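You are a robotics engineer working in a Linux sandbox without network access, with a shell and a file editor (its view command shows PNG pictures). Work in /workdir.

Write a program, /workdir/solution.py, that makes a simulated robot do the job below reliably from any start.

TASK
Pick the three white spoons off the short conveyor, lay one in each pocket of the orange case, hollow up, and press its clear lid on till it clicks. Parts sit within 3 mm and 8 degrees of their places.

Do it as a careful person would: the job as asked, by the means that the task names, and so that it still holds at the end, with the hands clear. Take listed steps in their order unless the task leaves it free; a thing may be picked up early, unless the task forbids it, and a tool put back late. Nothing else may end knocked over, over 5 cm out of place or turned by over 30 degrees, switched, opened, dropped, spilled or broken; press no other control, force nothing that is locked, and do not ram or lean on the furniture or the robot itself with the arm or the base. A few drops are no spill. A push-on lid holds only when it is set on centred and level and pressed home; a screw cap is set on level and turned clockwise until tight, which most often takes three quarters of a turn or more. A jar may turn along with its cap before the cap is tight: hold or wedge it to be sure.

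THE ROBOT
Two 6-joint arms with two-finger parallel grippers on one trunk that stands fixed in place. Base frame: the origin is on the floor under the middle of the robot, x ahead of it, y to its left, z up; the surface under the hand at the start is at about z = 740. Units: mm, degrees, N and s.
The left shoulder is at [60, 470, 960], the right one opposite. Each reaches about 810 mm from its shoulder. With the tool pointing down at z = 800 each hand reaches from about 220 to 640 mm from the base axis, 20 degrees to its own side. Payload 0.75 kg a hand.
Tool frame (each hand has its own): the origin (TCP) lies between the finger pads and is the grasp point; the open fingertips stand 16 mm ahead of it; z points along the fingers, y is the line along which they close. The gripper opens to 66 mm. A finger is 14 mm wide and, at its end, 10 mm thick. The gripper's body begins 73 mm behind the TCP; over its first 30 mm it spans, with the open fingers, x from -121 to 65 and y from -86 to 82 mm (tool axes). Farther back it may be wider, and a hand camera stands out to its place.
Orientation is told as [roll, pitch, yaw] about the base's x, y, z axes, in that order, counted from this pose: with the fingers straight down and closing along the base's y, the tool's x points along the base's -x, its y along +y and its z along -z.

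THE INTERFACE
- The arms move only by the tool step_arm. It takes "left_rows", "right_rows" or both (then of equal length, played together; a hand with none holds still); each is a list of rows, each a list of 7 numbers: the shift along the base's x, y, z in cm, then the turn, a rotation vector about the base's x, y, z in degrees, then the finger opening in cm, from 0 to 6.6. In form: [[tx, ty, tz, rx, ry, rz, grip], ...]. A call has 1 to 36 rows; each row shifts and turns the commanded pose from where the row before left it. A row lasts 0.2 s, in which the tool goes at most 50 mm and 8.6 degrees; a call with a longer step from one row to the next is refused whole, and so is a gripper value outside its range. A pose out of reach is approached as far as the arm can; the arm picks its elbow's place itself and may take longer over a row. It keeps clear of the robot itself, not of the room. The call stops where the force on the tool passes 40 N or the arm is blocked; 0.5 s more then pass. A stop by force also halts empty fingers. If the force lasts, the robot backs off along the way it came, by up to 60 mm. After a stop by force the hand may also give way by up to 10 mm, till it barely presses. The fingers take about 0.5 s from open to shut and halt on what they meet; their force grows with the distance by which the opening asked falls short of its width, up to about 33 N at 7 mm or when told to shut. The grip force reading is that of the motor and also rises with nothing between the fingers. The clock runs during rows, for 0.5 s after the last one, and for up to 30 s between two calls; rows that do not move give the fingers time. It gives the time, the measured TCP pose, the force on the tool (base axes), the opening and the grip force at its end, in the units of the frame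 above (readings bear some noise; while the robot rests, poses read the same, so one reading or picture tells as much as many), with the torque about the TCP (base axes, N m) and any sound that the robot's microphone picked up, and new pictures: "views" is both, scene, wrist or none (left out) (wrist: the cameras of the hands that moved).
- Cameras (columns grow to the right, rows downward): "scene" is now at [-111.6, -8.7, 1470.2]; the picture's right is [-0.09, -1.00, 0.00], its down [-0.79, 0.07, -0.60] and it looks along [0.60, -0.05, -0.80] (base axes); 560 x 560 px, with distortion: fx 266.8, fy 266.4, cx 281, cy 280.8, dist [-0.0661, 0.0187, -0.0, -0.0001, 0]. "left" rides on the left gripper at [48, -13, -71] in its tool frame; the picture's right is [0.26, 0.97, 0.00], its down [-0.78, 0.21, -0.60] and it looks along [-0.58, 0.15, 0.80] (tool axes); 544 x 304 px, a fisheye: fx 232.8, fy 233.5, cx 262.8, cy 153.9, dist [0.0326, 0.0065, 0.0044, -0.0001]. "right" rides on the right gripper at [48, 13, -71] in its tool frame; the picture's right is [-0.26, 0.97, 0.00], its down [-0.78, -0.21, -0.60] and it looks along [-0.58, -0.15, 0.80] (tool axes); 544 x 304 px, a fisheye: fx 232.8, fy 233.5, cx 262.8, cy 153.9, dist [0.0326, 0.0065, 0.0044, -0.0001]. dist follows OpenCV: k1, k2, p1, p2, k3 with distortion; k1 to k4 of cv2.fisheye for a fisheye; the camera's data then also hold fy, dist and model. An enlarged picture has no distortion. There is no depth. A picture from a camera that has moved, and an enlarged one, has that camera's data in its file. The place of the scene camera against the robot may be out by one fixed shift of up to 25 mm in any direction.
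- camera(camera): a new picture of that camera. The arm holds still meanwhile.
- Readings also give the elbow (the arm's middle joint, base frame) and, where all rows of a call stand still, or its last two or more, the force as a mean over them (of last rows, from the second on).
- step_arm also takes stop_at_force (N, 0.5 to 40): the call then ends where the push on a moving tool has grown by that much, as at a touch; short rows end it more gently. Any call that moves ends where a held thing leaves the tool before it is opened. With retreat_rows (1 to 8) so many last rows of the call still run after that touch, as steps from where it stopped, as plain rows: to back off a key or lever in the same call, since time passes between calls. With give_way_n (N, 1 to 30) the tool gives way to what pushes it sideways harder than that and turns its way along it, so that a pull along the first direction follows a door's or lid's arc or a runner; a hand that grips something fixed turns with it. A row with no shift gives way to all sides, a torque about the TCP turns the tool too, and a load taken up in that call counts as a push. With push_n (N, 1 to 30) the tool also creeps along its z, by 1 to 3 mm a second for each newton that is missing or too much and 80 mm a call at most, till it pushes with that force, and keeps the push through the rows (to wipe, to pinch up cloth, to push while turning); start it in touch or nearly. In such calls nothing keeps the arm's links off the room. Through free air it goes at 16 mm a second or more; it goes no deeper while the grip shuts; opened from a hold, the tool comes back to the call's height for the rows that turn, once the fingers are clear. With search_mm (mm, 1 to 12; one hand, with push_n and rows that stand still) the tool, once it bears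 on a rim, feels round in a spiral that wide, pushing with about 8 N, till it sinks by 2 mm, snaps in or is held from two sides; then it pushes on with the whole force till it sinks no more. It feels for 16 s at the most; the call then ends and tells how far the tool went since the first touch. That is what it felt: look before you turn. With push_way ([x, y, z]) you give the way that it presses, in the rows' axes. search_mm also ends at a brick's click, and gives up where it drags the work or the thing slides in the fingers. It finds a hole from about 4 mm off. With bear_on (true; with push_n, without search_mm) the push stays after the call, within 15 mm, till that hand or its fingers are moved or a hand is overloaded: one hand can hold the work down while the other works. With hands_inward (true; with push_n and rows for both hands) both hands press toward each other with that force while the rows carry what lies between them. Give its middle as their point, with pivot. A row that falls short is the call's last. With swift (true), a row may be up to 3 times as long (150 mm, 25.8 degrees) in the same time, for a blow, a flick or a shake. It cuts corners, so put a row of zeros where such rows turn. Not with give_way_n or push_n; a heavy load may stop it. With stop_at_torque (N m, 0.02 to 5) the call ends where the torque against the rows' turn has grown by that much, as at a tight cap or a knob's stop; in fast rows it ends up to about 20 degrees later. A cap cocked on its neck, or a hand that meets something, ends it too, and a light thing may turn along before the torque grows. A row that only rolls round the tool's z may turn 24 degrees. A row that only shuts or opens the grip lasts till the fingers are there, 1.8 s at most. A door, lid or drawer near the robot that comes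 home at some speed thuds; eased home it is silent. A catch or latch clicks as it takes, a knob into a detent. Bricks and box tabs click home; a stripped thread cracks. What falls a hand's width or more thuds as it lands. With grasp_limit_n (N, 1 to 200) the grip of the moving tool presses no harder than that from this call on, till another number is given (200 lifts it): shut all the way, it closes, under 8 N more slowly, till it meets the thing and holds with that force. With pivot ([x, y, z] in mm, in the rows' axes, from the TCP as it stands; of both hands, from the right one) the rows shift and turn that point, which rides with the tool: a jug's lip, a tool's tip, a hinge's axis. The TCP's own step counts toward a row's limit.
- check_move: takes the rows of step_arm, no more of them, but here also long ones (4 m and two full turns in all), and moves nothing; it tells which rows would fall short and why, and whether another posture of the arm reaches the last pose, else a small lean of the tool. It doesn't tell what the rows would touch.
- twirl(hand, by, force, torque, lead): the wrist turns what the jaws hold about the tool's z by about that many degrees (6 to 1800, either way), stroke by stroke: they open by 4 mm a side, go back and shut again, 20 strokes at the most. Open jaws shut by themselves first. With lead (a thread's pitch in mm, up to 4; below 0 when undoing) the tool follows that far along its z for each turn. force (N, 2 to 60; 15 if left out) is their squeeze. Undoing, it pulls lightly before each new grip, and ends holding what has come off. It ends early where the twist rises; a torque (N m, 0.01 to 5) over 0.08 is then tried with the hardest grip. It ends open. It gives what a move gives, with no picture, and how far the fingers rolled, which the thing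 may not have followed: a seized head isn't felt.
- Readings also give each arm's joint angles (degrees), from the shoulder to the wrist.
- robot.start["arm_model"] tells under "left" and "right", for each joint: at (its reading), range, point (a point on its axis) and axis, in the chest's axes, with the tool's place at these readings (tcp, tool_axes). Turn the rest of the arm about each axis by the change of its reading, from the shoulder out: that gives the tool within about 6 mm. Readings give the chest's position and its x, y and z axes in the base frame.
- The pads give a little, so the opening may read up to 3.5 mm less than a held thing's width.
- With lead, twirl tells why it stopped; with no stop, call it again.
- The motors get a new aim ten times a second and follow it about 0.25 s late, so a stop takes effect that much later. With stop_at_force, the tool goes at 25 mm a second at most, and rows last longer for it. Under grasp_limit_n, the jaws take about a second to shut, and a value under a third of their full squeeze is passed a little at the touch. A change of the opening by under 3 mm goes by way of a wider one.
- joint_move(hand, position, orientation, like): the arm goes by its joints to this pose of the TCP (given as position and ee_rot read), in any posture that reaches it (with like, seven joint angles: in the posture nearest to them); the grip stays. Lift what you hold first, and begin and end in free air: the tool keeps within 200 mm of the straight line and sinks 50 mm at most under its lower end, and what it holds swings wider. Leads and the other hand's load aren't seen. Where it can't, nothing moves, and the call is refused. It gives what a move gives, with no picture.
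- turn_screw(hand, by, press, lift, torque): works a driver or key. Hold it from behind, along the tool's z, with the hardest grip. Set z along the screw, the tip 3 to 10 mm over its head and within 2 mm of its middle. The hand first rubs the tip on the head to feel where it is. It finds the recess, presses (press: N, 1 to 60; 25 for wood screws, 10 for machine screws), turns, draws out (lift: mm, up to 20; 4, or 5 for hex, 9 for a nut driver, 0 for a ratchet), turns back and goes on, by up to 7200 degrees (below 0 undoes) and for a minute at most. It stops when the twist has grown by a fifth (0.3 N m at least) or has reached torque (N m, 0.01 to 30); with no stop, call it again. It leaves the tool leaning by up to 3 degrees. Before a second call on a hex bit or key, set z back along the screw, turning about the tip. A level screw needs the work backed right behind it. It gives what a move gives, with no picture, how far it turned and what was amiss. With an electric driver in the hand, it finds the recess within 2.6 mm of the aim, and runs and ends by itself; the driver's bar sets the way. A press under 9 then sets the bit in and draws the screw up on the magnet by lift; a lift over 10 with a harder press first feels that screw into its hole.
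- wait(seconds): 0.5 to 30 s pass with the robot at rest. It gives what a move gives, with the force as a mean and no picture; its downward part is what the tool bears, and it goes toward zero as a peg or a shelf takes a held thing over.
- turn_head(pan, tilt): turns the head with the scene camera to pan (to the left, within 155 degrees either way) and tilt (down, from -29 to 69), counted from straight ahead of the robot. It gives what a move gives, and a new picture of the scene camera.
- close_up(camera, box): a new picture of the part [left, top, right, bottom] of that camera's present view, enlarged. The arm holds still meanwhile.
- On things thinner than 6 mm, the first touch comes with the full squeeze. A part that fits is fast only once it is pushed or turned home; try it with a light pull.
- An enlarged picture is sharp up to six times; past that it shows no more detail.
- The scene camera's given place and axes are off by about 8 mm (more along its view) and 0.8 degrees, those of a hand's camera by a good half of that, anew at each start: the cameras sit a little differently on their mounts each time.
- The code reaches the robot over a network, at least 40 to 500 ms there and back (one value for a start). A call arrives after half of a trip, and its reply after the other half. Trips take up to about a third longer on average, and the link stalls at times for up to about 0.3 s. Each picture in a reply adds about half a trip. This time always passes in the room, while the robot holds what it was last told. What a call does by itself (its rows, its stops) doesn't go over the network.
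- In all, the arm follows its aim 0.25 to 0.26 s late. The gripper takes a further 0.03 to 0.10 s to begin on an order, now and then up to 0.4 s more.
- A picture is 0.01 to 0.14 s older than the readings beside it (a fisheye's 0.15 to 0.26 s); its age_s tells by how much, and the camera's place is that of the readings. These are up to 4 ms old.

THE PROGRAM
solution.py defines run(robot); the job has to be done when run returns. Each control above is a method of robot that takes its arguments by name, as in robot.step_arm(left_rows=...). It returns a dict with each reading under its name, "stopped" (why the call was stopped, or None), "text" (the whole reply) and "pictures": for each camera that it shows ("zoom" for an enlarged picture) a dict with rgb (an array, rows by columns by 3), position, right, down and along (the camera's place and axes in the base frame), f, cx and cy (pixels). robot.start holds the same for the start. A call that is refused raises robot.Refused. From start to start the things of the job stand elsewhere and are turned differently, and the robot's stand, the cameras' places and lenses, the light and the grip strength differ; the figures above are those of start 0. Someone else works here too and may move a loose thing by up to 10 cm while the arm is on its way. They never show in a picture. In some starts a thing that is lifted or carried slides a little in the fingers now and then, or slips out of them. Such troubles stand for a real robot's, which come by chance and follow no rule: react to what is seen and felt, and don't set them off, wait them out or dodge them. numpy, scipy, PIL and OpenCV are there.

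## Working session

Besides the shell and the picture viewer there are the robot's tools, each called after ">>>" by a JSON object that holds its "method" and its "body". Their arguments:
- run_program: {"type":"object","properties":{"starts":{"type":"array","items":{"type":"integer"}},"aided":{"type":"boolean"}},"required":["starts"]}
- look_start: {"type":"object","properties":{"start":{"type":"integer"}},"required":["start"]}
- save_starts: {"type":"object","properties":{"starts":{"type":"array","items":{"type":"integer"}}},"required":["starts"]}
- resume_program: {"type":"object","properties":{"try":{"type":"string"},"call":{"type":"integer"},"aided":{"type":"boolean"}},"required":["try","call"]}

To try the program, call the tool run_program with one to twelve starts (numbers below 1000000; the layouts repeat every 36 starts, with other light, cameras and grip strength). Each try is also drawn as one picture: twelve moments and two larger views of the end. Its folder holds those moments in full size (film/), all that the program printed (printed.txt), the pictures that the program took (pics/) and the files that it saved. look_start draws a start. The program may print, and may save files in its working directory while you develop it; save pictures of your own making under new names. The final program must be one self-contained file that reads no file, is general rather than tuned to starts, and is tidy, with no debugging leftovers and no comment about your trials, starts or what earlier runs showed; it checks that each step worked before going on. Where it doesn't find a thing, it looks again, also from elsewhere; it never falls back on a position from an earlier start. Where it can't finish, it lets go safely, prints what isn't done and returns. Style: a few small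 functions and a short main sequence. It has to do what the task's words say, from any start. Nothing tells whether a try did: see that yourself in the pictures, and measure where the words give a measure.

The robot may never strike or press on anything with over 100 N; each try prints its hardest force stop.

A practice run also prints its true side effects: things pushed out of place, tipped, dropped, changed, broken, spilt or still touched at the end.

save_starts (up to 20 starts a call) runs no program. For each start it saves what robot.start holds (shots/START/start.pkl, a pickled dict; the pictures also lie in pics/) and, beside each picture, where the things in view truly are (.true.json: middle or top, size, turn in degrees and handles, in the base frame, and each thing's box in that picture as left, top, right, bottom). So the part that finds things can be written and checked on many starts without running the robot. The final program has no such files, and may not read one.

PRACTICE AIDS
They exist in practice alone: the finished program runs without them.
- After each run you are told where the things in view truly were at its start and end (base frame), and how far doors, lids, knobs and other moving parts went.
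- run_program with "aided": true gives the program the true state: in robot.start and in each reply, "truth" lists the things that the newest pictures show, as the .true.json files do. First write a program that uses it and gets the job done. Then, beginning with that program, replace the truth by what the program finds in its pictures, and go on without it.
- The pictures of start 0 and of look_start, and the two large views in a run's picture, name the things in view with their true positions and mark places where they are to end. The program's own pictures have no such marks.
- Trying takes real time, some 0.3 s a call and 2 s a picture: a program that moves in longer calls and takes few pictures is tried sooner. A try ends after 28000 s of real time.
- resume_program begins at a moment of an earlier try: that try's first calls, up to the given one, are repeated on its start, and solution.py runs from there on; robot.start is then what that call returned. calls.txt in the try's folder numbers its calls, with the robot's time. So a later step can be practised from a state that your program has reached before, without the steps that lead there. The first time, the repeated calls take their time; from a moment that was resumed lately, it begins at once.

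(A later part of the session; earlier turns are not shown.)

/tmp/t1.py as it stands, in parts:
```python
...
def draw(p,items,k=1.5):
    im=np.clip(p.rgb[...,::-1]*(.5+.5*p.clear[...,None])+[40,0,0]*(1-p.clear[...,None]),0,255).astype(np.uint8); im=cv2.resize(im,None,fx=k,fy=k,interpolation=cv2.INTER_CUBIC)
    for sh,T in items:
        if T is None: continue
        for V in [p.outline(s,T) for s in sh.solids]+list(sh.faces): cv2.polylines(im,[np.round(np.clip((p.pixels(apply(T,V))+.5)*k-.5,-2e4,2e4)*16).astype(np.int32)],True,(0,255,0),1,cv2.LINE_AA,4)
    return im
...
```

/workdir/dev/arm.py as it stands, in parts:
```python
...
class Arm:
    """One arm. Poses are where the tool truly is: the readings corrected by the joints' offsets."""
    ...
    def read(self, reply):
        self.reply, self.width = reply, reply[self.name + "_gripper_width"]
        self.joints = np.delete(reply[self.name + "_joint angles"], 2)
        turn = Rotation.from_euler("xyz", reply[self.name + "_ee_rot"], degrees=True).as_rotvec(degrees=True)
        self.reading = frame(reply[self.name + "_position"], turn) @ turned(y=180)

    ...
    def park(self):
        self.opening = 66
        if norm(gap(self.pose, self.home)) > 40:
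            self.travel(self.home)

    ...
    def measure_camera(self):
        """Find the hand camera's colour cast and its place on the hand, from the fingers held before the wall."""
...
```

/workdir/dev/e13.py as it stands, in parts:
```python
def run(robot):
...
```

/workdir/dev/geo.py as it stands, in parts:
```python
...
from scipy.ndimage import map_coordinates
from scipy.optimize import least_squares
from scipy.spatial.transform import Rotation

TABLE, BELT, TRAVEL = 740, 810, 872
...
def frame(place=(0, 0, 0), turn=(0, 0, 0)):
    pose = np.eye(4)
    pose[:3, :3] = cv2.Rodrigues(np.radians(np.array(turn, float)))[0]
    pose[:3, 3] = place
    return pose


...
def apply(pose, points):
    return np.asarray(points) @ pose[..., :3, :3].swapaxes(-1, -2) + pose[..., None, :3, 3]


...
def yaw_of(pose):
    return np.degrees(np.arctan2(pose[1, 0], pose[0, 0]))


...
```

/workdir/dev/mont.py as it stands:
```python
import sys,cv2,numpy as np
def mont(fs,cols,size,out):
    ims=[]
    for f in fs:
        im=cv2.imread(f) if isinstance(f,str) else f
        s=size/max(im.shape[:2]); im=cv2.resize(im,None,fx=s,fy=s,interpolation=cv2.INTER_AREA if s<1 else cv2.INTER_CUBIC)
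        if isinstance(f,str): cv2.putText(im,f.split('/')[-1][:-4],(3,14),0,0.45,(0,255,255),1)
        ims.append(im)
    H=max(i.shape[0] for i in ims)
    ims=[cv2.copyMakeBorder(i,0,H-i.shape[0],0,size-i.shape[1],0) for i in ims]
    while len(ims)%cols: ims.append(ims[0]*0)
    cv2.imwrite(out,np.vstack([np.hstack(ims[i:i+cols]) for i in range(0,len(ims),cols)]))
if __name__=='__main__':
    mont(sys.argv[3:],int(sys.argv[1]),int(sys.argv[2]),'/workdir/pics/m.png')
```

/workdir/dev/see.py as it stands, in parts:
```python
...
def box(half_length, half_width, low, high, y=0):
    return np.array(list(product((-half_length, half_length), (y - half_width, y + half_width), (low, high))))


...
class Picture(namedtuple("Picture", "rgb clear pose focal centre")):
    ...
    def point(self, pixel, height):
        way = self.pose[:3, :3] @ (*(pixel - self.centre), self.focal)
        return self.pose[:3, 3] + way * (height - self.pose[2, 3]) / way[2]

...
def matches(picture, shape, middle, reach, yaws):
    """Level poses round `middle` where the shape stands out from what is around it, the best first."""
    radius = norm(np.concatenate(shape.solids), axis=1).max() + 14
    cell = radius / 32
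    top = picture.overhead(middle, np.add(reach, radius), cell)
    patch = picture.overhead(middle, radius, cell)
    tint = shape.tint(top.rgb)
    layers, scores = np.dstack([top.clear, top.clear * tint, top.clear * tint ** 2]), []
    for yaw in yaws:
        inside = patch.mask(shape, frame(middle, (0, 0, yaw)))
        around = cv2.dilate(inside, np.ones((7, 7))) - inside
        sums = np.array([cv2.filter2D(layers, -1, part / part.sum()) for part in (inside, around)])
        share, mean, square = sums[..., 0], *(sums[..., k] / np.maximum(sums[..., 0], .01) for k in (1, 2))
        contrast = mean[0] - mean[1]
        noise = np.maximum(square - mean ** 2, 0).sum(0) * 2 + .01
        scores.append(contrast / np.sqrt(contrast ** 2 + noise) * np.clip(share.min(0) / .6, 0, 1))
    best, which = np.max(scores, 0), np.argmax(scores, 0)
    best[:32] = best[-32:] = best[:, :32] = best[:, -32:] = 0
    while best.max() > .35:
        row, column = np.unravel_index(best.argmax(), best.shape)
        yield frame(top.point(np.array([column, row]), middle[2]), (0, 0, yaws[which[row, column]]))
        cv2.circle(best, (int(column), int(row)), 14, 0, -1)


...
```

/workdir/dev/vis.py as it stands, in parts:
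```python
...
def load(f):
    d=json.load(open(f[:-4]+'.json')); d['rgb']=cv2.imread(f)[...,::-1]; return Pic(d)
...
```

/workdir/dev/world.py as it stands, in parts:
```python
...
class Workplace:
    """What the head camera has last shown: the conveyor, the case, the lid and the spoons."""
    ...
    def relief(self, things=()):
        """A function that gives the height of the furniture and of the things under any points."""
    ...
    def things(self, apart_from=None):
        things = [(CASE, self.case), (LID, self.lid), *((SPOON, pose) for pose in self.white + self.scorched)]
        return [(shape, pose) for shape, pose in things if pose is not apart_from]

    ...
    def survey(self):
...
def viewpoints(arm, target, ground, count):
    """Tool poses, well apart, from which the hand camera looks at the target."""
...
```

```bash
cd /workdir; cat dev/arm.py dev/world.py; cat dev/dbg.py dev/e13.py dev/t1.py dev/lg.py; ls . dev runs shots | head -150
```

```text
# ---------------------------------------------------------------- the arms

def hovering(tool, height=TRAVEL):
    lifted = tool.copy()
    lifted[..., 2, 3] = np.maximum(tool[..., 2, 3], height)
    return lifted


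class Arm:
    """One arm. Poses are where the tool truly is: the readings corrected by the joints' offsets."""

    def __init__(self, robot, name):
        self.robot, self.name, self.side = robot, name, 1 if name == "left" else -1
        self.offsets, self.slack, self.opening = np.zeros(6), np.zeros(6), 66
        self.read(robot.start)
        self.given_mount = self.mount = inv(self.reading) @ camera_pose(robot.start["pictures"][name])
        self.gains = np.ones(3)
        self.home = frame((330, 500 * self.side, 1000), (0, 180, 0))

    def read(self, reply):
        self.reply, self.width = reply, reply[self.name + "_gripper_width"]
        self.joints = np.delete(reply[self.name + "_joint angles"], 2)
        turn = Rotation.from_euler("xyz", reply[self.name + "_ee_rot"], degrees=True).as_rotvec(degrees=True)
        self.reading = frame(reply[self.name + "_position"], turn) @ turned(y=180)

    def correction(self, joints, offsets):
        return forward(joints + offsets, self.side) @ inv(forward(joints, self.side))

    @property
    def pose(self):
        return self.correction(self.joints, self.offsets) @ self.reading

    def play(self, steps, **options):
        rows = [[*map(float, step / np.array([10, 10, 10, 1, 1, 1])), self.opening / 10] for step in steps]
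        for first in range(0, len(rows), 36):
            self.read(self.robot.step_arm(**{self.name + "_rows": rows[first:first + 36]}, **options))
            if self.reply["stopped"]:
                self.slack = np.zeros(6)
                raise Setback(self.reply["stopped"])

    def follow(self, poses):
        """Go through the poses, the first being the present one, and take up the joints' backlash on the way."""
        path = inverse(np.array(poses), self.side) - self.offsets
        aim, steps = forward(path[0] + self.slack, self.side), []
        for before, joints in zip(path, path[1:]):
            self.slack = np.where(abs(joints - before) > .03, np.sign(joints - before) * BACKLASH, self.slack)
            step = gap(aim, aim := forward(joints + self.slack, self.side))
            parts = int(max(norm(step[:3]) / 32, norm(step[3:]) / 7.5)) + 1
            steps += [step / parts] * parts
        self.play(steps + [np.zeros(6)])

    def move(self, goal, stride=12):
        """A straight move."""
        start = self.pose
        way = gap(start, goal)
        count = int(max(norm(way[:3]) / stride, norm(way[3:]) / 4)) + 1
        self.follow([nudge(start, way * part) for part in np.linspace(0, 1, count + 1)])

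    def settle(self, goal, within=(.8, .8, 1, .7, .7, .6), tries=8):
        """Move to the goal and correct until the readings agree with it."""
        for _ in range(tries):
            way = gap(self.pose, goal)
            if (abs(way) < within).all():
                return
            self.move(nudge(self.pose, way * np.where(abs(way) < 3, .85, 1)))

    def travel(self, goal):
        """Rise clear of everything on the table, then swing over to the goal by the joints."""
        if self.pose[2, 3] < TRAVEL - 12:
            self.move(hovering(self.pose))
        start, end = inverse(self.pose, self.side), inverse(goal, self.side)
        count = int(abs(end - start).max() / 6) + 2
        poses = np.array([forward(joints, self.side) for joints in np.linspace(start, end, count)])
        poses[:, 2, 3] = np.linspace(poses[0, 2, 3], poses[-1, 2, 3], count)
        self.follow(poses)

    def park(self):
        self.opening = 66
        if norm(gap(self.pose, self.home)) > 40:
            self.travel(self.home)

    def grip(self, opening, **options):
        self.opening = opening
        self.play(np.zeros((2, 6)), **options)

    def look(self):
        picture = close_up(self.robot, self.name, np.array([263, 152]), 150, self.gains)
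        self.reading = picture.pose @ inv(self.given_mount)
        return picture._replace(pose=self.pose @ self.mount).without(fingers(self.width, 72), self.pose, 5)

    def measure_camera(self):
        """Find the hand camera's colour cast and its place on the hand, from the fingers held before the wall."""
        self.opening = 66
        for yaw in (-30, -10, -45):
            self.travel(frame((380, 330 * self.side, 1050), (0, 0, yaw * self.side)) @ turned(y=132))
            picture = self.look()
            gains = white_balance(picture.rgb)
            picture = picture._replace(rgb=picture.rgb * gains, clear=np.ones_like(picture.clear), pose=self.mount)
            fits = [fit(picture, fingers(self.width), frame(self.mount[:3, 2] * shift), (6, 6, 6, .6, .6, .6),
                        (24, 16, 10, 6, 3, 3)) for shift in (-12, 0, 12)]
            seen, score = max(fits, key=lambda result: result[1])
            if score > .62:
                self.mount, self.gains = inv(seen) @ self.mount, self.gains * gains
                return
        raise Setback(f"the {self.name} camera does not show its fingers")


# ---------------------------------------------------------------- the workplace

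LEVEL = (8, 8, 1, .5, .5, 15)
LOOSE = (8, 8, 4, 1.5, 1.5, 15)
HAND = np.array([(x, y * s, z) for s in (-1, 1) for x, y, z in (
    (68, 25, -60), (65, 50, -75), (30, 86, -73), (-30, 86, -73), (-75, 50, -78), (-121, 45, -88), (-121, 45, -150))])


class Workplace:
    """What the head camera has last shown: the conveyor, the case, the lid and the spoons."""

    def __init__(self, robot, arms):
        self.robot, self.arms, self.fix = robot, arms, np.eye(4)
        self.head = robot.turn_head(pan=0, tilt=50)["pictures"]["scene"]
        self.gains = white_balance(self.head["rgb"])
        self.belt = self.case = self.lid = None
        self.white, self.scorched = [], []

    def overview(self):
        """The table from above, joined from two close-ups taken with the arms out of the way."""
        for arm in self.arms:
            arm.park()
        head = Picture(None, None, camera_pose(self.head), self.head["f"], np.array([self.head["cx"], self.head["cy"]]))
        halves = []
        for y in (-250, 250):
            corners = head.pixels(apply(frame((430, y, TABLE)), box(215, 280, 0, 60)))
            picture = close_up(self.robot, "scene", corners.mean(0), np.ptp(corners, axis=0).max() / 2, self.gains)
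            halves.append(picture._replace(pose=self.fix @ picture.pose).overhead((480, 0, 780), (310, 600), 1))
        right, left = halves
        return right._replace(rgb=np.where(left.clear[..., None] > 0, left.rgb, right.rgb),
                              clear=np.maximum(left.clear, right.clear))

    def find_belt(self, top):
        blue = np.uint8((warmth(top.rgb[..., ::-1]) > .17) & (top.clear > 0))
        _, labels = cv2.connectedComponents(cv2.morphologyEx(blue, cv2.MORPH_OPEN, np.ones((7, 7))))
        pixels = np.argwhere(labels == 1 + np.bincount(labels.ravel(), minlength=2)[1:].argmax())[:, ::-1]
        if len(pixels) < 15000:
            raise Setback("the conveyor is not to be seen")
        low, high = (top.point(pixel, BELT) for pixel in np.percentile(pixels, (1, 99), axis=0))
        self.belt, self.belt_reach = frame((low + high) / 2), abs(high[1] - low[1]) / 2

    def conveyor(self):
        return Shape([box(66, self.belt_reach + 70, TABLE - BELT, 1, 40)], None)

    def relief(self, things=()):
        """A function that gives the height of the furniture and of the things under any points."""
        def cells(points):
            return np.clip((points[..., :2] + (0, 800)) / 2, 0, (499, 799)).astype(np.int32)

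        at_table = lying(self.belt, TABLE)
        solids = [apply(at_table @ frame((-30, 0, 0)), box(215, self.belt_reach + 300, -1, 0, -150)),
                  apply(at_table, box(105, self.belt_reach + 70, 0, 25, 40)),
                  apply(self.belt, self.conveyor().solids[0]), apply(self.belt, box(52, self.belt_reach - 10, -1, 0)),
                  apply(at_table @ frame((385, 0, 0)), box(200, 800, 0, 2000)), box(192, 800, 0, 840)]
        solids += [apply(pose, solid) for shape, pose in things if pose is not None for solid in shape.solids]
        heights = np.zeros((800, 500), np.float32)
        for solid in solids:
            cv2.fillConvexPoly(heights, cv2.convexHull(cells(solid)), float(solid[:, 2].max()))
        return lambda points: heights[tuple(np.moveaxis(cells(points), -1, 0)[::-1])]

    def things(self, apart_from=None):
        things = [(CASE, self.case), (LID, self.lid), *((SPOON, pose) for pose in self.white + self.scorched)]
        return [(shape, pose) for shape, pose in things if pose is not apart_from]

    def find_case(self, picture):
        beside = picture.without(self.conveyor(), self.belt)
        return locate(beside, CASE, (380, 0, TABLE), (170, 470), LEVEL, range(0, 180, 10))

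    def find_lid(self, picture):
        beside = picture.without(self.conveyor(), self.belt, 8)
        lid = locate(beside, HANDLE, (380, 0, TABLE), (170, 500), LEVEL, range(0, 180, 10))
        if lid is not None and self.case is not None and (abs(apply(inv(self.case), [lid[:3, 3]])[0, :2]) < (110, 60)).all():
            lid = locate(beside, HANDLE, lying(lid, TABLE + LID_SEAT)[:3, 3], 30, LEVEL, range(0, 180, 10))
        return lid

    def find_spoons(self, picture):
        """Spoons on the belt, the table, the case or the lid, the surest first, and whether each is white."""
        ground, found = self.relief([(Shape(CASE.solids[:1], None), self.case), (LID, self.lid)]), []
        for guess in islice(matches(picture, SPOON, (self.belt[0, 3] - 60, 0, 780), (230, 520), range(0, 360, 10)), 14):
            pixel = picture.pixels(apply(guess, [(0, 0, 8)]))[0]
            height = BELT if ground(picture.point(pixel, BELT + 8)) in (BELT, BELT + 1) else TABLE
            height = max(height, ground(picture.point(pixel, TABLE + 21)) if height == TABLE else 0)
            if height > BELT:
                continue
            guess = frame(picture.point(pixel, height + 8) - (0, 0, 8), (0, 0, yaw_of(guess)))
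            pose, score = max((fit(picture, SPOON, start, LEVEL, (6, 4, 3, 2))
                               for start in (guess, guess @ frame((10, 0, 0), (0, 0, 180)))), key=lambda result: result[1])
            bowl = picture.mask(Shape(SPOON.solids[:1], None), pose) * picture.clear > 0
            if score > .6 and bowl.any():
                found.append((score, pose, np.median(warmth(picture.rgb[bowl])) < .17))
        return [entry[1:] for entry in sorted(found, key=lambda entry: -entry[0])]

    def survey(self):
        top = self.overview()
        self.find_belt(top)
        self.case = self.find_case(top)
        self.lid = self.find_lid(top)
        spoons = self.find_spoons(top)
        self.white = [pose for pose, white in spoons if white][:3]
        self.scorched = [pose for pose, white in spoons if not white]
        return top


def strain(arm, tools, ground, height=TRAVEL):
    """How awkward each tool pose and the one above it are: infinite if out of reach or too near something."""
    joints = inverse(np.stack([tools, hovering(tools, height)]), arm.side)
    room = np.minimum(joints - JOINT_LOW, JOINT_HIGH - joints).min((0, -1))
    cost = np.full(room.shape, np.inf)
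    body = apply(tools[room > 0], HAND)
    clearance = (body[..., 2] - ground(body)).min(-1)
    cost[room > 0] = np.where(clearance > 7, 2 * np.exp(-room[room > 0] / 4) + 3 * np.exp(-abs(clearance) / 10), np.inf)
    return cost


def viewpoints(arm, target, ground, count):
    """Tool poses, well apart, from which the hand camera looks at the target."""
    choices = []
    for yaw in range(0, 360, 20):
        for distance, lean in product((210, 270, 340, 420), (15, 35, -10, 55)):
            tool = frame(target, (0, 0, yaw)) @ turned(y=180 + lean)
            tool = tool @ frame(-arm.mount[:3, 3] - distance * arm.mount[:3, :3] @ (0, -.15, 1))
            if tool[2, 3] > TRAVEL - 20 and strain(arm, hovering(tool)[None], ground)[0] < .5:
                choices.append(hovering(tool))
                break
    choices.sort(key=lambda tool: inverse(tool, arm.side)[5])
    return [choices[int(k)] for k in np.linspace(0, len(choices) - 1, min(count, len(choices)))]


def calibrate(place):
    """Find both arms' joint offsets and the head camera's true place from views of the case."""
    top = place.survey()
    if place.case is None:
        raise Setback("the case is not to be seen")
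    views = []
    for arm in place.arms:
        for tool in viewpoints(arm, place.case[:3, 3], place.relief(), 5):
            arm.travel(tool)
            picture = arm.look()
            seen = locate(picture, CASE, place.case[:3, 3], 60, (20, 20, 15, 4, 4, 8), yaw_of(place.case) + np.arange(-10, 11, 5))
            if seen is not None:
                views.append((arm, arm.joints, arm.reading @ inv(arm.pose) @ seen))
        arm.park()

    def misses(unknown):
        case, offsets = frame((*unknown[:2], TABLE), (0, 0, unknown[2])), dict(zip(place.arms, unknown[3:].reshape(2, 6)))
        gaps = [gap(case, arm.correction(joints, offsets[arm]) @ seen) / (1, 1, 1, .4, .4, .4) for arm, joints, seen in views]
        return np.r_[np.ravel(gaps), unknown[3:] / np.tile((2, .4, .4, 3, 3, 3), 2)]

    if min(sum(view[0] is arm for view in views) for arm in place.arms) < 3:
        raise Setback("the hand cameras do not show the case")
    start = np.r_[place.case[:2, 3], yaw_of(views[0][2]), np.zeros(12)]
    solved = least_squares(misses, start, loss="soft_l1")
    if np.percentile(abs(solved.fun), 92) > 3:
        raise Setback("the views of the case do not agree")
    for arm, offsets in zip(place.arms, solved.x[3:].reshape(2, 6)):
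        arm.offsets = offsets
    case = frame((*solved.x[:2], TABLE), (0, 0, solved.x[2]))
    seen, _ = fit(top, CASE, place.case, (20, 20, 20, 1, 1, 3), (4, 3, 3))
    place.fix = case @ inv(seen) @ place.fix



import pickle,time as _time
LOG=[]; np.set_printoptions(suppress=True,precision=2,linewidth=200)
class Spy:
    def __init__(s,r): s._r=r; s.start=r.start; s.Refused=r.Refused; s.truth=r.start.get('truth',[]); LOG.append(('start',{},r.start))
    def __getattr__(s,k):
        f=getattr(s._r,k)
        def g(**kw):
            r=f(**kw); LOG.append((k,kw,r))
            if r.get('stopped') or r.get('heard'): print('  #',len(LOG)-1,r.get('time_s'),(r.get('stopped') or '')[:90],r.get('heard') or '')
            return r
        return g
def run(robot):
    robot=Spy(robot)
    try:
        arms=[Arm(robot,'left'),Arm(robot,'right')]
        for a in arms: a.measure_camera(); a.park(); print(gap(a.given_mount,a.mount),a.gains)
        place=Workplace(robot,arms)
        calibrate(place); print([a.offsets for a in arms],gap(np.eye(4),place.fix))
        place.survey()
        for sh,T in place.things(): print(None if T is None else (T[:3,3].round(1),round(yaw_of(T),1)))
    finally: pickle.dump(LOG,open('log.pkl','wb'))
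import sys; sys.path.insert(0,'/workdir/dev')
exec(open('/workdir/dev/geo.py').read()+open('/workdir/dev/see.py').read()+open('/workdir/dev/arm.py').read())
import pickle,time
from mont import mont
np.set_printoptions(suppress=True,precision=2,linewidth=200)
def draw(p,items,k=1.5):
    im=np.clip(p.rgb[...,::-1]*(.5+.5*p.clear[...,None])+[40,0,0]*(1-p.clear[...,None]),0,255).astype(np.uint8); im=cv2.resize(im,None,fx=k,fy=k,interpolation=cv2.INTER_CUBIC)
    for sh,T in items:
        if T is None: continue
        for V in [p.outline(s,T) for s in sh.solids]+list(sh.faces): cv2.polylines(im,[np.round(np.clip((p.pixels(apply(T,V))+.5)*k-.5,-2e4,2e4)*16).astype(np.int32)],True,(0,255,0),1,cv2.LINE_AA,4)
    return im
def mk(d,g=1): 
    rgb=np.float32(d['rgb']*g); return Picture(rgb,np.ones_like(rgb[...,0]),camera_pose(d),d['f'],np.array([d['cx'],d['cy']]))
def rd(last,h): return frame(last[h+'_position'],Rotation.from_euler('xyz',last[h+'_ee_rot'],degrees=True).as_rotvec(degrees=True))@turned(y=180)
if __name__=='__main__':
  out=[]
  for s in(1,19,15):
    for tag,r,last,cmd in pickle.load(open(f'/workdir/runs/007_start{s}/log.pkl','rb')):
        if tag.startswith('fing') and 'zoom' in r['pictures']:
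            d=r['pictures']['zoom']; h=min(('left','right'),key=lambda h:norm(np.subtract(d['position'],last[h+'_position']))); w=last[h+'_gripper_width']
            g=white_balance(d['rgb']); p=mk(d,g); p=p._replace(pose=inv(rd(last,h))@p.pose); t=time.time()
            fs=[fit(p,fingers(w),frame(p.pose[:3,2]*k),(6,6,6,.6,.6,.6),(24,16,10,6,3,3)) for k in(-12,0,12)]
            T,sc=max(fs,key=lambda f:f[1]); print(s,h,w,g,[round(f[1],2) for f in fs],gap(p.pose,inv(T)@p.pose),round(time.time()-t,2))
            if w>60: out.append(draw(p.without(fingers(w,72),T,5),[(fingers(w),T)]))
  mont(out[:6],3,450,'/workdir/pics/m.png')
import pickle,sys
L=pickle.load(open(f'/workdir/runs/{sys.argv[1]}/log.pkl','rb'))
for i in range(int(sys.argv[2]),min(len(L),int(sys.argv[3]))):
    k,kw,r=L[i]; h='left' if 'left_rows' in kw else 'right'
    if k!='step_arm': print(i,k,kw); continue
    print(i,h[0],len(kw[h+'_rows']),r['time_s'],r[h+'_position'],r[h+'_ft_force'],'w',r[h+'_gripper_width'],r[h+'_gripper_force'],r['stopped'] or '',r.get('heard') or '',[(t['centre'],t['yaw'],t['tilt']) for t in r.get('truth',[]) if len(sys.argv)>4 and sys.argv[4] in t['name']])
.:
dev
pics
runs
shots
solution.py
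start0

dev:
X.pkl
arm.py
ba1.py
cal.py
calib_data.py
calib_model.py
casefit.py
common.py
core.py
core_old.py
dbg.py
dyn.py
e1.py
e10.py
e11.py
e12.py
e13.py
e2.py
e3.py
e4.py
e5.py
e6.py
e7.py
e8.py
e9.py
env.py
fingfit.py
fingfit2.py
fingfit3.py
geo.py
lg.py
lidfit.py
mont.py
reach.py
see.py
shapefit.py
spoonfit.py
spy.py
t1.py
t2.py
vis.py
world.py

runs:
002_start1
004_start0
005_start1
006_start1
007_start1
007_start15
007_start19
008_start1
009_start3
009_start30
009_start33
010_start1
011_start1
012_start1
013_start1
014_start1
015_start1
016_start1
017_start1
018_start1
019_start1
019_start9

shots:
0
1
10
11
12
13
14
15
16
17
18
19
2
20
21
22
23
24
25
26
27
28
29
3
30
31
32
33
34
35
4
5
6
7
8
9
```

```bash
cd /workdir; cat runs/019_start9/printed.txt | head -30; cat runs/019_start9/calls.txt; ls runs/019_start9/pics; cat runs/019_start1/printed.txt | head -30; cat dev/e12.py; cat dev/e11.py
```

```text
[-4.75 -2.65  9.11  0.   -0.34  0.25] [0.98 1.   1.01]
[-6.89 -0.23  1.28 -0.25 -0.21 -0.92] [1.01 1.   0.99]
Traceback (most recent call last):
  File "solution.py", line 584, in run
    calibrate(place); print([a.offsets for a in arms],gap(np.eye(4),place.fix))
    ~~~~~~~~~^^^^^^^
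  File "solution.py", line 554, in calibrate
    raise Setback("the hand cameras do not show the case")
<run_path>.Setback: the hand cameras do not show the case
1 2.7 s step_arm
2 3.0 s close_up
3 6.8 s step_arm
4 10.6 s step_arm
5 10.9 s close_up
6 14.3 s step_arm
7 15.9 s turn_head
8 16.4 s close_up
9 16.9 s close_up
10 51.5 s step_arm
11 52.9 s step_arm
12 53.1 s close_up
13 57.9 s step_arm
14 58.2 s close_up
15 62.2 s step_arm
16 62.5 s close_up
17 66.3 s step_arm
18 66.6 s close_up
19 70.9 s step_arm
20 71.2 s close_up
21 78.2 s step_arm
000_left.json
000_left.png
000_right.json
000_right.png
000_scene.json
000_scene.png
002_zoom.json
002_zoom.png
006_zoom.json
006_zoom.png
009_scene.json
009_scene.png
010_zoom.json
010_zoom.png
011_zoom.json
011_zoom.png
015_zoom.json
015_zoom.png
018_zoom.json
018_zoom.png
020_zoom.json
020_zoom.png
023_zoom.json
023_zoom.png
025_zoom.json
025_zoom.png
[ 0.6  -1.02 -2.26 -0.01  0.17 -0.24] [1.04 0.99 0.97]
[-1.92 -4.38  8.04 -0.28 -0.08  0.3 ] [1.02 1.   0.98]
[array([ 1.08,  0.17, -0.05, -4.48, -1.25,  0.46]), array([-0.38, -0.01, -0.69,  1.89, -1.64, -4.32])] [ 6.05 18.66 -6.81  0.31  0.54  0.46]
(array([330.9,  57.3, 740. ]), np.float64(75.2))
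(array([ 349.4, -251.4,  739.9]), np.float64(96.5))
(array([504.5, 140.4, 810. ]), np.float64(-62.2))
(array([484.6, -78.4, 810. ]), np.float64(161.8))
(array([ 521.4, -169.9,  810. ]), np.float64(131.7))
(array([507. ,   0.6, 810. ]), np.float64(39.6))
(array([ 504.5, -289.5,  810. ]), np.float64(-159.2))
X1={'left':[2.1,.22,.04,-4.89,-1.41,.7],'right':[.22,-.02,-.25,1.76,-1.94,-3.54]}
def grasp(x,z,lean,flip,yaw=0): return frame((x,0,z))@turned(z=180*flip+yaw)@turned(y=180+lean)@frame((-3,0,-17.3))
def run(robot):
    robot=Spy(robot)
    try: main(robot)
    finally: save()
def zoom(robot,a,box=(113,4,413,304)): return robot.close_up(camera=a.name,box=list(box))
def tr(r): print('   ',[(t['name'],t['centre'],t['yaw'],t['tilt']) for t in r['truth'] if 'case' in t['name']])

def tp(r,name,z):
    t=thing(r,name)[0]; return frame(np.add(t['centre'],[0,0,z]),(0,0,t['yaw']))
def main(robot):
    L,a=Arm(robot,'left'),Arm(robot,'right')
    for k in(L,a): k.offsets=np.array(X1[k.name])
    park={a:frame((380,330*a.side,1050),(0,0,-30*a.side))@turned(y=135) for a in(L,a)}
    L.swing(park[L])
    P=frame((325,54,755),(0,0,75)); S=frame((341,-258,740),(0,0,95)); G=grasp(0,18,0,0)
    def pick():
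        while True:
            S=tp(robot.camera(camera='scene'),'case lid',-17); G=grasp(0,18,0,0)
            a.opening=50; a.move(raised(a.pose,50))
            a.swing(raised(S@G,100)); a.move(raised(S@G,30)); a.settle(S@G); a.grip(0); G=inv(S)@a.pose; G[1,3]=0
            a.move(raised(S@G,80)); a.swing(raised(P@G,70)); robot.camera(camera='right')
            if a.width>10: a.move(raised(P@G,20)); return G
            print('lost')
    G=pick()
    for k,off in enumerate(((0,0,0),(2,0,0),(0,2,0),(-2,-2,0),(2,-2,1),(0,0,1.5),(-2,2,-1),(0,0,-1.5),(2,2,0),(1,-1,1),(-1,-1,-1),(-2,0,1))):
        if a.width<10: return
        sx,sy=((1,1),(-1,-1),(1,-1),(-1,1))[k%4]
        P=tp(a.reply,'spoon case',5); E=P@frame((*off[:2],0),(0,0,off[2]))
        def at(o,z,t): return E@frame((o*sx,o*sy,z),(-3.2*sy*t,1.6*sx*t,0))@G
        def rel(): return gap(np.eye(4),inv(tp(a.reply,'spoon case',5))@tp(a.reply,'case lid',-17))[[0,1,2,5]].round(1),thing(a.reply,'case lid')[0]['tilt'],a.reply['right_ft_force'][2]
        o=[]
        a.settle(at(3.5,14,1)); o.append(rel())
        a.settle(at(3.5,6.5,1),(1.2,1.2,1,1,1,1),4); o.append(rel())
        a.move(at(-4,6,1),step=2); o.append(rel())
        a.move(at(-5.5,-2,0),step=2); o.append(rel())
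        print(off,(sx,sy),*[f'{x[0]} {x[1]} F{x[2]} |' for x in o],'case moved',gap(P,tp(a.reply,'spoon case',5))[[0,1,5]].round(1))
        a.move(raised(a.pose,20)); a.move(at(0,18,0))
X1={'left':[2.1,.22,.04,-4.89,-1.41,.7],'right':[.22,-.02,-.25,1.76,-1.94,-3.54]}
def grasp(x,z,lean,flip,yaw=0): return frame((x,0,z))@turned(z=180*flip+yaw)@turned(y=180+lean)@frame((-3,0,-17.3))
def run(robot):
    robot=Spy(robot)
    try: main(robot)
    finally: save()
def zoom(robot,a,box=(113,4,413,304)): return robot.close_up(camera=a.name,box=list(box))
def tr(r): print('   ',[(t['name'],t['centre'],t['yaw'],t['tilt']) for t in r['truth'] if 'case' in t['name']])

def tp(r,name,z):
    t=thing(r,name)[0]; return frame(np.add(t['centre'],[0,0,z]),(0,0,t['yaw']))
def main(robot):
    L,a=Arm(robot,'left'),Arm(robot,'right')
    for k in(L,a): k.offsets=np.array(X1[k.name])
    park={a:frame((380,330*a.side,1050),(0,0,-30*a.side))@turned(y=135) for a in(L,a)}
    L.swing(park[L])
    P=frame((325,54,755),(0,0,75)); S=frame((341,-258,740),(0,0,95)); G=grasp(0,18,0,0)
    a.opening=50
    a.swing(raised(S@G,100)); a.move(raised(S@G,30)); a.settle(S@G); a.grip(0); G=inv(S)@a.pose; G[1,3]=0
    a.move(raised(S@G,80)); a.swing(raised(P@G,70)); robot.camera(camera='right'); a.move(raised(P@G,20))

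    for off in((2.5,0,0),(0,2.5,0),(-2,-2,0),(3,-3,1),(0,0,2),(-3,2,-1),(0,0,-2),(4,4,0)):
        P=tp(a.reply,'spoon case',5); Q=P@frame((*off[:2],0),(0,0,off[2]))@G
        a.settle(raised(Q,10)); 
        def rel(): return gap(np.eye(4),inv(P)@tp(a.reply,'case lid',-17))[[0,1,2,5]].round(1),thing(a.reply,'case lid')[0]['tilt'],a.reply['right_ft_force'][2]
        o=[rel()]; t0=a.reply['time_s']
        a.read(robot.step_arm(right_rows=[[0]*7]*3,push_n=8,search_mm=6,push_way=[0,0,-1])); o.append(rel())
        print(off,*[f'{x[0]} {x[1]} F{x[2]} |' for x in o],'case moved',gap(P,tp(a.reply,'spoon case',5))[[0,1,5]].round(1),round(a.reply['time_s']-t0,1),a.reply['stopped'],a.reply.get('heard'),[k for k in a.reply if k not in robot.start])
        a.move(raised(a.pose,20)); a.move(raised(Q,18))
```

View /workdir/start0/pics/000_scene.png

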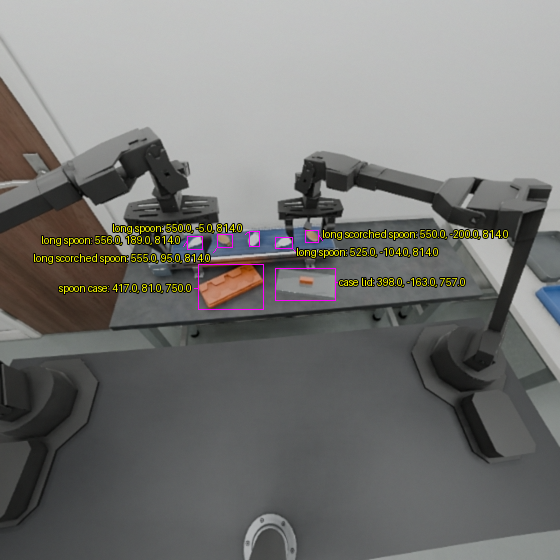

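```bash
cd /workdir; cat > dev/t3.py <<'E'
import sys; sys.path.insert(0,'/workdir/dev')
exec(open('/workdir/dev/t1.py').read().split("if __name__")[0]+open('/workdir/dev/world.py').read())
import json,glob
def layout(s):
    d=json.load(open(glob.glob(f'/workdir/shots/{s}/pics/*scene.true.json')[0] if glob.glob(f'/workdir/shots/{s}/pics/*scene.true.json') else glob.glob(f'/workdir/shots/{s}/*scene*true.json')[0]))
    return d
class Replay:
    class Refused(Exception): pass
    def __init__(s,L): s.L=L; s.i=0; s.start=L[0][2]
    def __getattr__(s,k):
        def g(**kw):
            s.i+=1; assert s.L[s.i][0]==k,(s.i,k,s.L[s.i][0]); return s.L[s.i][2]
        return g
if __name__=='__main__':
    print(layout(9))
    L=pickle.load(open('/workdir/runs/019_start9/log.pkl','rb')); robot=Replay(L)
    import cProfile
    arms=[Arm(robot,'left'),Arm(robot,'right')]
    for a in arms: a.measure_camera(); a.park()
    place=Workplace(robot,arms)
    cProfile.run('top=place.survey()',sort='cumtime',filename='/tmp/prof')
    import pstats; pstats.Stats('/tmp/prof').sort_stats('tottime').print_stats(10)
    for sh,T in place.things(): print(None if T is None else (T[:3,3].round(1),round(yaw_of(T),1)))
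    for a in arms:
        t=time.time(); print(len(viewpoints(a,place.case[:3,3],place.relief(),5)),time.time()-t)
    cv2.imwrite('/workdir/pics/m.png',draw(top,place.things(),1))
E
OMP_NUM_THREADS=1 python3 dev/t3.py 2>&1 | cut -c1-1500; ls shots/9 shots/9/pics
```

```text
{'time_s': 0.0, 'things': [{'name': 'spoon case', 'centre': [352.0, 345.0, 750.0], 'size': [192.0, 92.0, 21.0], 'yaw': -104.0, 'tilt': 0, 'foot_top_z': [740.0, 761.0], 'box': [229, 239, 291, 288]}, {'name': 'long spoon', 'centre': [469.0, 338.0, 814.0], 'size': [68.0, 34.0, 8.0], 'yaw': -130.0, 'tilt': 0, 'foot_top_z': [810.0, 818.0], 'box': [271, 217, 284, 231]}, {'name': 'long spoon', 'centre': [502.0, 96.0, 814.0], 'size': [68.0, 34.0, 8.0], 'yaw': 163.0, 'tilt': 0, 'foot_top_z': [810.0, 818.0], 'box': [344, 234, 359, 247]}, {'name': 'long spoon', 'centre': [484.0, -12.0, 814.0], 'size': [68.0, 34.0, 8.0], 'yaw': 92.0, 'tilt': 0, 'foot_top_z': [810.0, 818.0], 'box': [373, 250, 396, 261]}, {'name': 'case lid', 'centre': [313.0, 2.0, 757.0], 'size': [191.0, 91.0, 34.0], 'yaw': -90.0, 'tilt': 0, 'foot_top_z': [740.0, 774.0], 'box': [323, 288, 395, 338]}, {'name': 'long scorched spoon', 'centre': [505.0, 195.0, 814.0], 'size': [68.0, 34.0, 8.0], 'yaw': 38.0, 'tilt': 0, 'foot_top_z': [810.0, 818.0], 'box': [316, 223, 327, 239]}]}
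Mon Dec 21 11:29:52 2026    /tmp/prof

         395556 function calls (395332 primitive calls) in 24.969 seconds

   Ordered by: internal time
   List reduced from 258 to 10 due to restriction <10>

   ncalls  tottime  percall  cumtime  percall filename:lineno(function)
      144   21.107    0.147   21.107    0.147 {filter2D}
     8501    1.361    0.000    1.361    0.000 {method 'reduce' of 'numpy.ufunc' objects}
       80    0.317    0.004    0.317    0.004 {GaussianBlur}
      366    0.256    0.001    0.256    0.001 {method 'argmax' of 'numpy.ndarray' objects}
     4427    0.162    0.000    0.162    0.000 {Rodrigues}
     7991    0.154    0.000    0.154    0.000 {built-in method numpy.array}
      216    0.151    0.001    0.151    0.001 <string>:278(<genexpr>)
       21    0.129    0.006   22.390    1.066 <string>:266(matches)
    12400    0.107    0.000    0.121    0.000 <string>:45(apply)
        8    0.092    0.012    0.092    0.012 {warpPerspective}


(array([358.7, 345.2, 740.2]), np.float64(-104.2))
(array([319.9,  -0.1, 740. ]), np.float64(90.0))
(array([492.3, -14.1, 810. ]), np.float64(92.7))
(array([477.4, 338.3, 810. ]), np.float64(-131.1))
(array([509.9,  94.6, 810. ]), np.float64(162.9))
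(array([514.3, 195.5, 810. ]), np.float64(37.3))
(array([ 507.8, -104. ,  810. ]), np.float64(-160.1))
5 0.017203569412231445
0 0.10417461395263672
shots/9:
pics
start.pkl

shots/9/pics:
000_left.json
000_left.png
000_left.true.json
000_right.json
000_right.png
000_right.true.json
000_scene.json
000_scene.png
000_scene.true.json
```

```bash
cd /workdir; python3 - <<'E'
p='dev/see.py'; s=open(p).read()
s=s.replace("""    layers, scores = np.dstack([top.clear, top.clear * tint, top.clear * tint ** 2]), []
""","""    layers, scores = np.float32([top.clear, top.clear * tint, top.clear * tint ** 2]), []
""")
s=s.replace("""        sums = np.array([cv2.filter2D(layers, -1, part / part.sum()) for part in (inside, around)])
        share, mean, square = sums[..., 0], *(sums[..., k] / np.maximum(sums[..., 0], .01) for k in (1, 2))
""","""        kernels = np.array([part[::-1, ::-1] / part.sum() for part in (inside, around)])
        share, *sums = fftconvolve(layers[:, None], kernels[None], "valid", axes=(2, 3))
        mean, square = sums / np.maximum(share, .01)
""")
s=s.replace("""    best[:32] = best[-32:] = best[:, :32] = best[:, -32:] = 0
""","")
s=s.replace("top.point(np.array([column, row]), middle[2])","top.point(np.add((column, row), len(inside) // 2), middle[2])")
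open(p,'w').write(s)
p='dev/geo.py'; s=open(p).read()
s=s.replace("from scipy.optimize import least_squares\n","from scipy.optimize import least_squares\nfrom scipy.signal import fftconvolve\n")
open(p,'w').write(s)
E
OMP_NUM_THREADS=1 python3 dev/t3.py 2>&1 | cut -c1-200
```

```text
{'time_s': 0.0, 'things': [{'name': 'spoon case', 'centre': [352.0, 345.0, 750.0], 'size': [192.0, 92.0, 21.0], 'yaw': -104.0, 'tilt': 0, 'foot_top_z': [740.0, 761.0], 'box': [229, 239, 291, 288]}, {'
Mon Dec 21 11:30:21 2026    /tmp/prof

         412176 function calls (411936 primitive calls) in 5.081 seconds

   Ordered by: internal time
   List reduced from 313 to 10 due to restriction <10>

   ncalls  tottime  percall  cumtime  percall filename:lineno(function)
     8501    1.217    0.000    1.217    0.000 {method 'reduce' of 'numpy.ufunc' objects}
       72    1.106    0.015    1.106    0.015 {built-in method scipy.fft._pocketfft.pypocketfft.c2r}
      144    0.463    0.003    0.463    0.003 {built-in method scipy.fft._pocketfft.pypocketfft.r2c}
       80    0.235    0.003    0.235    0.003 {GaussianBlur}
       21    0.194    0.009    2.478    0.118 <string>:267(matches)
     4427    0.159    0.000    0.159    0.000 {Rodrigues}
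      366    0.146    0.000    0.146    0.000 {method 'argmax' of 'numpy.ndarray' objects}
    12400    0.104    0.000    0.118    0.000 <string>:46(apply)
     6200    0.091    0.000    0.298    0.000 <string>:154(pixels)


(array([358.7, 345.2, 740.2]), np.float64(-104.2))
(array([319.9,  -0.1, 740. ]), np.float64(90.0))
(array([492.3, -14.1, 810. ]), np.float64(92.7))
(array([477.4, 338.3, 810. ]), np.float64(-131.1))
(array([509.9,  94.6, 810. ]), np.float64(162.9))
(array([514.3, 195.5, 810. ]), np.float64(37.3))
(array([ 507.8, -104. ,  810. ]), np.float64(-160.1))
5 0.01605844497680664
0 0.10863089561462402
```

```bash
cd /workdir; cat > dev/t4.py <<'E'
exec(open('/workdir/dev/t3.py').read().split("if __name__=='__main__':\n    print(layout")[0])
def things(s):
    out={}
    for f in glob.glob(f'/workdir/shots/{s}/pics/*.true.json'):
        for t in json.load(open(f))['things']: out[(t['name'],tuple(t['centre']))]=t
    return list(out.values())
class Fake:
    def __init__(s,n): s.start=pickle.load(open(f'/workdir/shots/{n}/start.pkl','rb'))
def scene(n):
    robot=Fake(n); arms=[Arm(robot,'left'),Arm(robot,'right')]
    place=Workplace.__new__(Workplace); place.arms=arms; place.robot=robot; place.case=place.lid=None; place.white=[]; place.scorched=[]
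    for t in things(n):
        T=frame((*t['centre'][:2],t['foot_top_z'][0]),(0,0,t['yaw']))
        if t['name']=='spoon case': place.case=T
        elif t['name']=='case lid': place.lid=T
        elif t['name']=='long spoon': place.white.append(T)
        elif 'scorched' in t['name']: place.scorched.append(T)
    sp=np.array([T[:3,3] for T in place.white+place.scorched]); cx=round(np.median(sp[:,0])/50)*50
    place.belt=frame((cx,(sp[:,1].min()+sp[:,1].max())/2,BELT)); place.belt_reach=290
    return place
if __name__=='__main__':
  for n in range(36):
    p=scene(n); f=lambda T: None if T is None else (int(T[0,3]),int(T[1,3]),int(yaw_of(T)))
    print(n,'case',f(p.case),'lid',f(p.lid),'belt',p.belt[:2,3],[f(T) for T in p.white],len(p.scorched),[len(viewpoints(a,p.case[:3,3],p.relief(),18)) for a in p.arms] if p.case is not None else None)
E
OMP_NUM_THREADS=1 python3 dev/t4.py 2>&1 | cut -c1-200
```

```text
0 case (417, 81, 116) lid (398, -163, -105) belt [550.   -5.5] [(556, 189, -52), (550, -5, 162), (525, -104, -65)] 2 [17, 10]
1 case (325, 54, 75) lid (341, -258, 95) belt [500.  -81.5] [(504, 137, -62), (481, -85, 162), (519, -179, 132)] 2 [18, 16]
2 case (395, 132, -78) lid (403, -108, -90) belt [550.  65.] [(505, 223, 130), (536, -11, -14), (542, -93, -66)] 1 [17, 9]
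3 case (386, 166, -91) lid (373, -141, 90) belt [550.  131.5] [(532, 363, -51), (544, 109, -83), (554, 24, 163)] 2 [18, 8]
4 case (307, 74, -95) lid (303, -222, -103) belt [450. -39.] [(426, 172, -106), (436, -62, 93), (403, -168, -11)] 2 [18, 14]
5 case (382, 71, 103) lid (368, -173, -91) belt [550.  -30.5] [(555, 189, 131), (548, -34, 175), (556, -141, -78)] 2 [18, 12]
6 case (344, 207, 103) lid (356, -82, -103) belt [500.  29.] [(479, 258, -159), (485, 2, 157), (506, -109, -11)] 2 [18, 7]
7 case (385, -81, 100) lid (343, -327, 75) belt [ 500. -114.] [(500, 72, -169), (505, -106, -47), (500, -201, -70)] 2 [12, 18]
8 case (392, 93, 82) lid (349, -132, 104) belt [500.  55.] [(524, 260, 132), (494, 42, -117), (510, -61, -73)] 2 [17, 11]
9 case (352, 345, -104) lid (313, 2, -90) belt [500. 163.] [(469, 338, -130), (502, 96, 163), (484, -12, 92)] 1 [17, 2]
10 case (361, 147, 101) lid (347, -103, -104) belt [500.   28.5] [(504, 257, -32), (490, -15, 168), (510, -120, 85)] 2 [18, 8]
11 case (342, 88, -84) lid (375, -136, -112) belt [500.  11.] [(472, 222, -85), (454, 10, 108), (484, -104, -85)] 2 [18, 12]
12 case (357, 11, 62) lid (355, -288, -61) belt [500. -47.] [(498, 156, 75), (487, -38, 161), (500, -168, -78)] 2 [17, 17]
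13 case (386, 86, -76) lid (400, -206, -100) belt [550. -56.] [(547, 138, -114), (556, -50, 18), (542, -162, -76)] 2 [18, 12]
14 case (360, 139, -69) lid (345, -172, -118) belt [500.   -8.5] [(514, 183, 45), (537, -12, -112), (493, -126, -178)] 2 [18, 9]
15 case (335, 67, -89) lid (334, -166, 90) belt [500.  -7.] [(482, 186, -4), (487, -23, 164), (508, -115, 94)] 2 [18, 14]
16 case (352, 81, -91) lid (357, -156, -112) belt [500.  -55.5] [(503, 139, -25), (512, -65, -52), (522, -170, 38)] 2 [18, 12]
17 case (376, 184, -89) lid (419, -64, -98) belt [550. 107.] [(579, 283, -153), (556, 16, 163), (525, -69, 52)] 1 [18, 7]
18 case (401, 23, -79) lid (371, -226, -92) belt [550.  -53.5] [(541, 143, 172), (545, -42, -72), (556, -132, 149)] 2 [18, 14]
19 case (332, 89, -78) lid (327, -130, 90) belt [500.   -5.5] [(512, 189, -93), (486, 1, 140), (491, -96, -69)] 2 [18, 12]
20 case (323, 188, 90) lid (350, -210, 108) belt [500.  10.] [(501, 220, 97), (495, -16, 160), (482, -100, -65)] 2 [17, 7]
21 case (411, 73, -92) lid (394, -161, -82) belt [550.  -28.5] [(542, 193, 46), (547, -66, 95), (542, -167, 49)] 2 [17, 11]
22 case (315, 69, -94) lid (282, -164, -100) belt [450.  -1.] [(436, 198, -32), (447, -9, -14), (452, -86, -80)] 2 [18, 15]
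23 case (349, 217, -90) lid (338, -45, -113) belt [500. 107.] [(497, 314, -8), (545, 82, 34), (501, -10, 25)] 2 [18, 6]
24 case (396, 161, -81) lid (405, -101, -106) belt [550.   13.5] [(556, 227, 158), (527, 11, 169), (543, -115, 93)] 2 [17, 8]
25 case (344, 144, 87) lid (329, -132, -80) belt [500.  23.] [(473, 246, -164), (489, -29, -111), (502, -126, -155)] 2 [18, 9]
Traceback (most recent call last):
  File "/workdir/dev/t4.py", line 23, in <module>
    p=scene(n); f=lambda T: None if T is None else (int(T[0,3]),int(T[1,3]),int(yaw_of(T)))
  File "/workdir/dev/t4.py", line 13, in scene
    T=frame((*t['centre'][:2],t['foot_top_z'][0]),(0,0,t['yaw']))
                              ~^^^^^^^^^^^^^^
KeyError: 'foot_top_z'
```

```bash
cd /workdir; sed -i "s/T=frame((\*t\['centre'\]\[:2\],t\['foot_top_z'\]\[0\])/T=frame((*t['centre'][:2],t.get('foot_top_z',[810])[0])/" dev/t4.py; cat > dev/t5.py <<'E'
exec(open('/workdir/dev/t4.py').read().split("if __name__=='__main__':\n  for n")[0])
for n in range(36):
    p=scene(n); ext=lambda T: round(apply(T,box(96,46,0,1))[:,0].max()) if T is not None else None
    print(n,p.belt[0,3],'case',ext(p.case),'lid',ext(p.lid),[(t['centre'],t['yaw'],t['tilt']) for t in things(n) if t['tilt']],len(p.white),[int(T[0,3]) for T in p.white+p.scorched])
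E
python3 dev/t5.py; ls runs/004_start0/pics | head -50
```

```text
0 550.0 case 500 lid 467 [] 3 [556, 550, 525, 550, 555]
1 500.0 case 394 lid 395 [] 3 [504, 481, 519, 500, 505]
2 550.0 case 460 lid 449 [] 3 [505, 536, 542, 555]
3 550.0 case 434 lid 419 [([532.0, 363.0, 814.0], -51.0, 7)] 3 [532, 544, 554, 550, 555]
4 450.0 case 361 lid 369 [] 3 [426, 436, 403, 455, 450]
5 550.0 case 448 lid 416 [] 3 [555, 548, 556, 550, 555]
6 500.0 case 410 lid 422 [] 3 [479, 485, 506, 500, 505]
7 500.0 case 447 lid 412 [] 3 [500, 505, 500, 505, 500]
8 500.0 case 451 lid 417 [] 3 [524, 494, 510, 505, 500]
9 500.0 case 420 lid 359 [] 3 [469, 502, 484, 505]
10 500.0 case 424 lid 415 [] 3 [504, 490, 510, 500, 505]
11 500.0 case 398 lid 454 [] 3 [472, 454, 484, 500, 505]
12 500.0 case 443 lid 442 [] 3 [498, 487, 500, 500, 505]
13 550.0 case 454 lid 462 [] 3 [547, 556, 542, 555, 550]
14 500.0 case 437 lid 431 [] 3 [514, 537, 493, 500, 505]
15 500.0 case 383 lid 380 [] 3 [482, 487, 508, 500, 505]
16 500.0 case 400 lid 436 [] 3 [503, 512, 522, 505, 500]
17 550.0 case 424 lid 478 [] 3 [579, 556, 525, 555]
18 550.0 case 464 lid 420 [] 3 [541, 545, 556, 550, 555]
19 500.0 case 397 lid 373 [] 3 [512, 486, 491, 500, 505]
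20 500.0 case 369 lid 423 [] 3 [501, 495, 482, 500, 505]
21 550.0 case 460 lid 453 [] 3 [542, 547, 542, 550, 555]
22 450.0 case 368 lid 344 [] 3 [436, 447, 452, 455, 450]
23 500.0 case 395 lid 418 [] 3 [497, 545, 501, 500, 505]
24 550.0 case 456 lid 476 [] 3 [556, 527, 543, 555, 550]
25 500.0 case 395 lid 391 [] 3 [473, 489, 502, 500, 505]
000_left.json
000_left.png
000_right.json
000_right.png
000_scene.json
000_scene.png
001_zoom.json
001_zoom.png
002_zoom.json
002_zoom.png
003_zoom.json
003_zoom.png
004_zoom.json
004_zoom.png
005_zoom.json
005_zoom.png
006_zoom.json
006_zoom.png
009_scene.json
009_scene.pngTraceback (most recent call last):
  File "/workdir/dev/t5.py", line 3, in <module>
    p=scene(n); ext=lambda T: round(apply(T,box(96,46,0,1))[:,0].max()) if T is not None else None
  File "<string>", line 13, in scene
KeyError: 'yaw'
```

```bash
cd /workdir; python3 - <<'E'
import json,glob
for f in glob.glob('shots/26/pics/*scene.true.json'):
    for t in json.load(open(f))['things']: print(t)
E
python3 dev/mont.py 3 480 runs/004_start0/pics/00[1-6]_zoom.png
```

```text
{'name': 'spoon case', 'centre': [336.0, 208.0, 750.0], 'size': [192.0, 92.0, 21.0], 'yaw': 103.0, 'tilt': 0, 'foot_top_z': [740.0, 761.0], 'box': [238, 277, 301, 305]}
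{'name': 'long spoon', 'centre': [489.0, 185.0, 814.0], 'size': [68.0, 34.0, 8.0], 'yaw': 74.0, 'tilt': 0, 'foot_top_z': [810.0, 818.0], 'box': [281, 237, 301, 249]}
{'name': 'long spoon', 'centre': [487.0, -54.0, 814.0], 'size': [68.0, 34.0, 8.0], 'yaw': 147.0, 'tilt': 0, 'foot_top_z': [810.0, 818.0], 'box': [356, 253, 373, 266]}
{'name': 'long spoon', 'centre': [483.0, -121.0, 814.0], 'size': [68.0, 34.0, 8.0], 'yaw': 178.0, 'tilt': 0, 'foot_top_z': [810.0, 818.0], 'box': [380, 256, 392, 273]}
{'name': 'case lid', 'centre': [348.0, -37.0, 757.0], 'size': [191.0, 91.0, 34.0], 'yaw': 74.0, 'tilt': 0, 'foot_top_z': [740.0, 774.0], 'box': [313, 282, 383, 333]}
{'name': 'long scorched spoon', 'centre': [505.0, 95.0, 814.0], 'size': [68.0, 34.0, 8.0], 'yaw': 38.0, 'tilt': 0, 'foot_top_z': [810.0, 818.0], 'box': [312, 237, 324, 254]}
{'name': 'long scorched spoon', 'centre': [500.0, -200.0, 814.0], 'size': [68.0, 34.0, 8.0], 'yaw': -160.0, 'tilt': 0, 'foot_top_z': [810.0, 818.0], 'box': [407, 259, 419, 275]}
{'name': 'door lever', 'centre': [672.0, 662.0, 1021.0], 'handles': [[594.0, 692.0, 1022.0]], 'moves': 'turns', 'axis': [-1.0, 0.0, 0.0], 'pivot': [652.0, 622.0, 1020.0], 'now': -0.0, 'shut_open': [0.0, 40.0], 'box': [163, 146, 178, 152]}
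```

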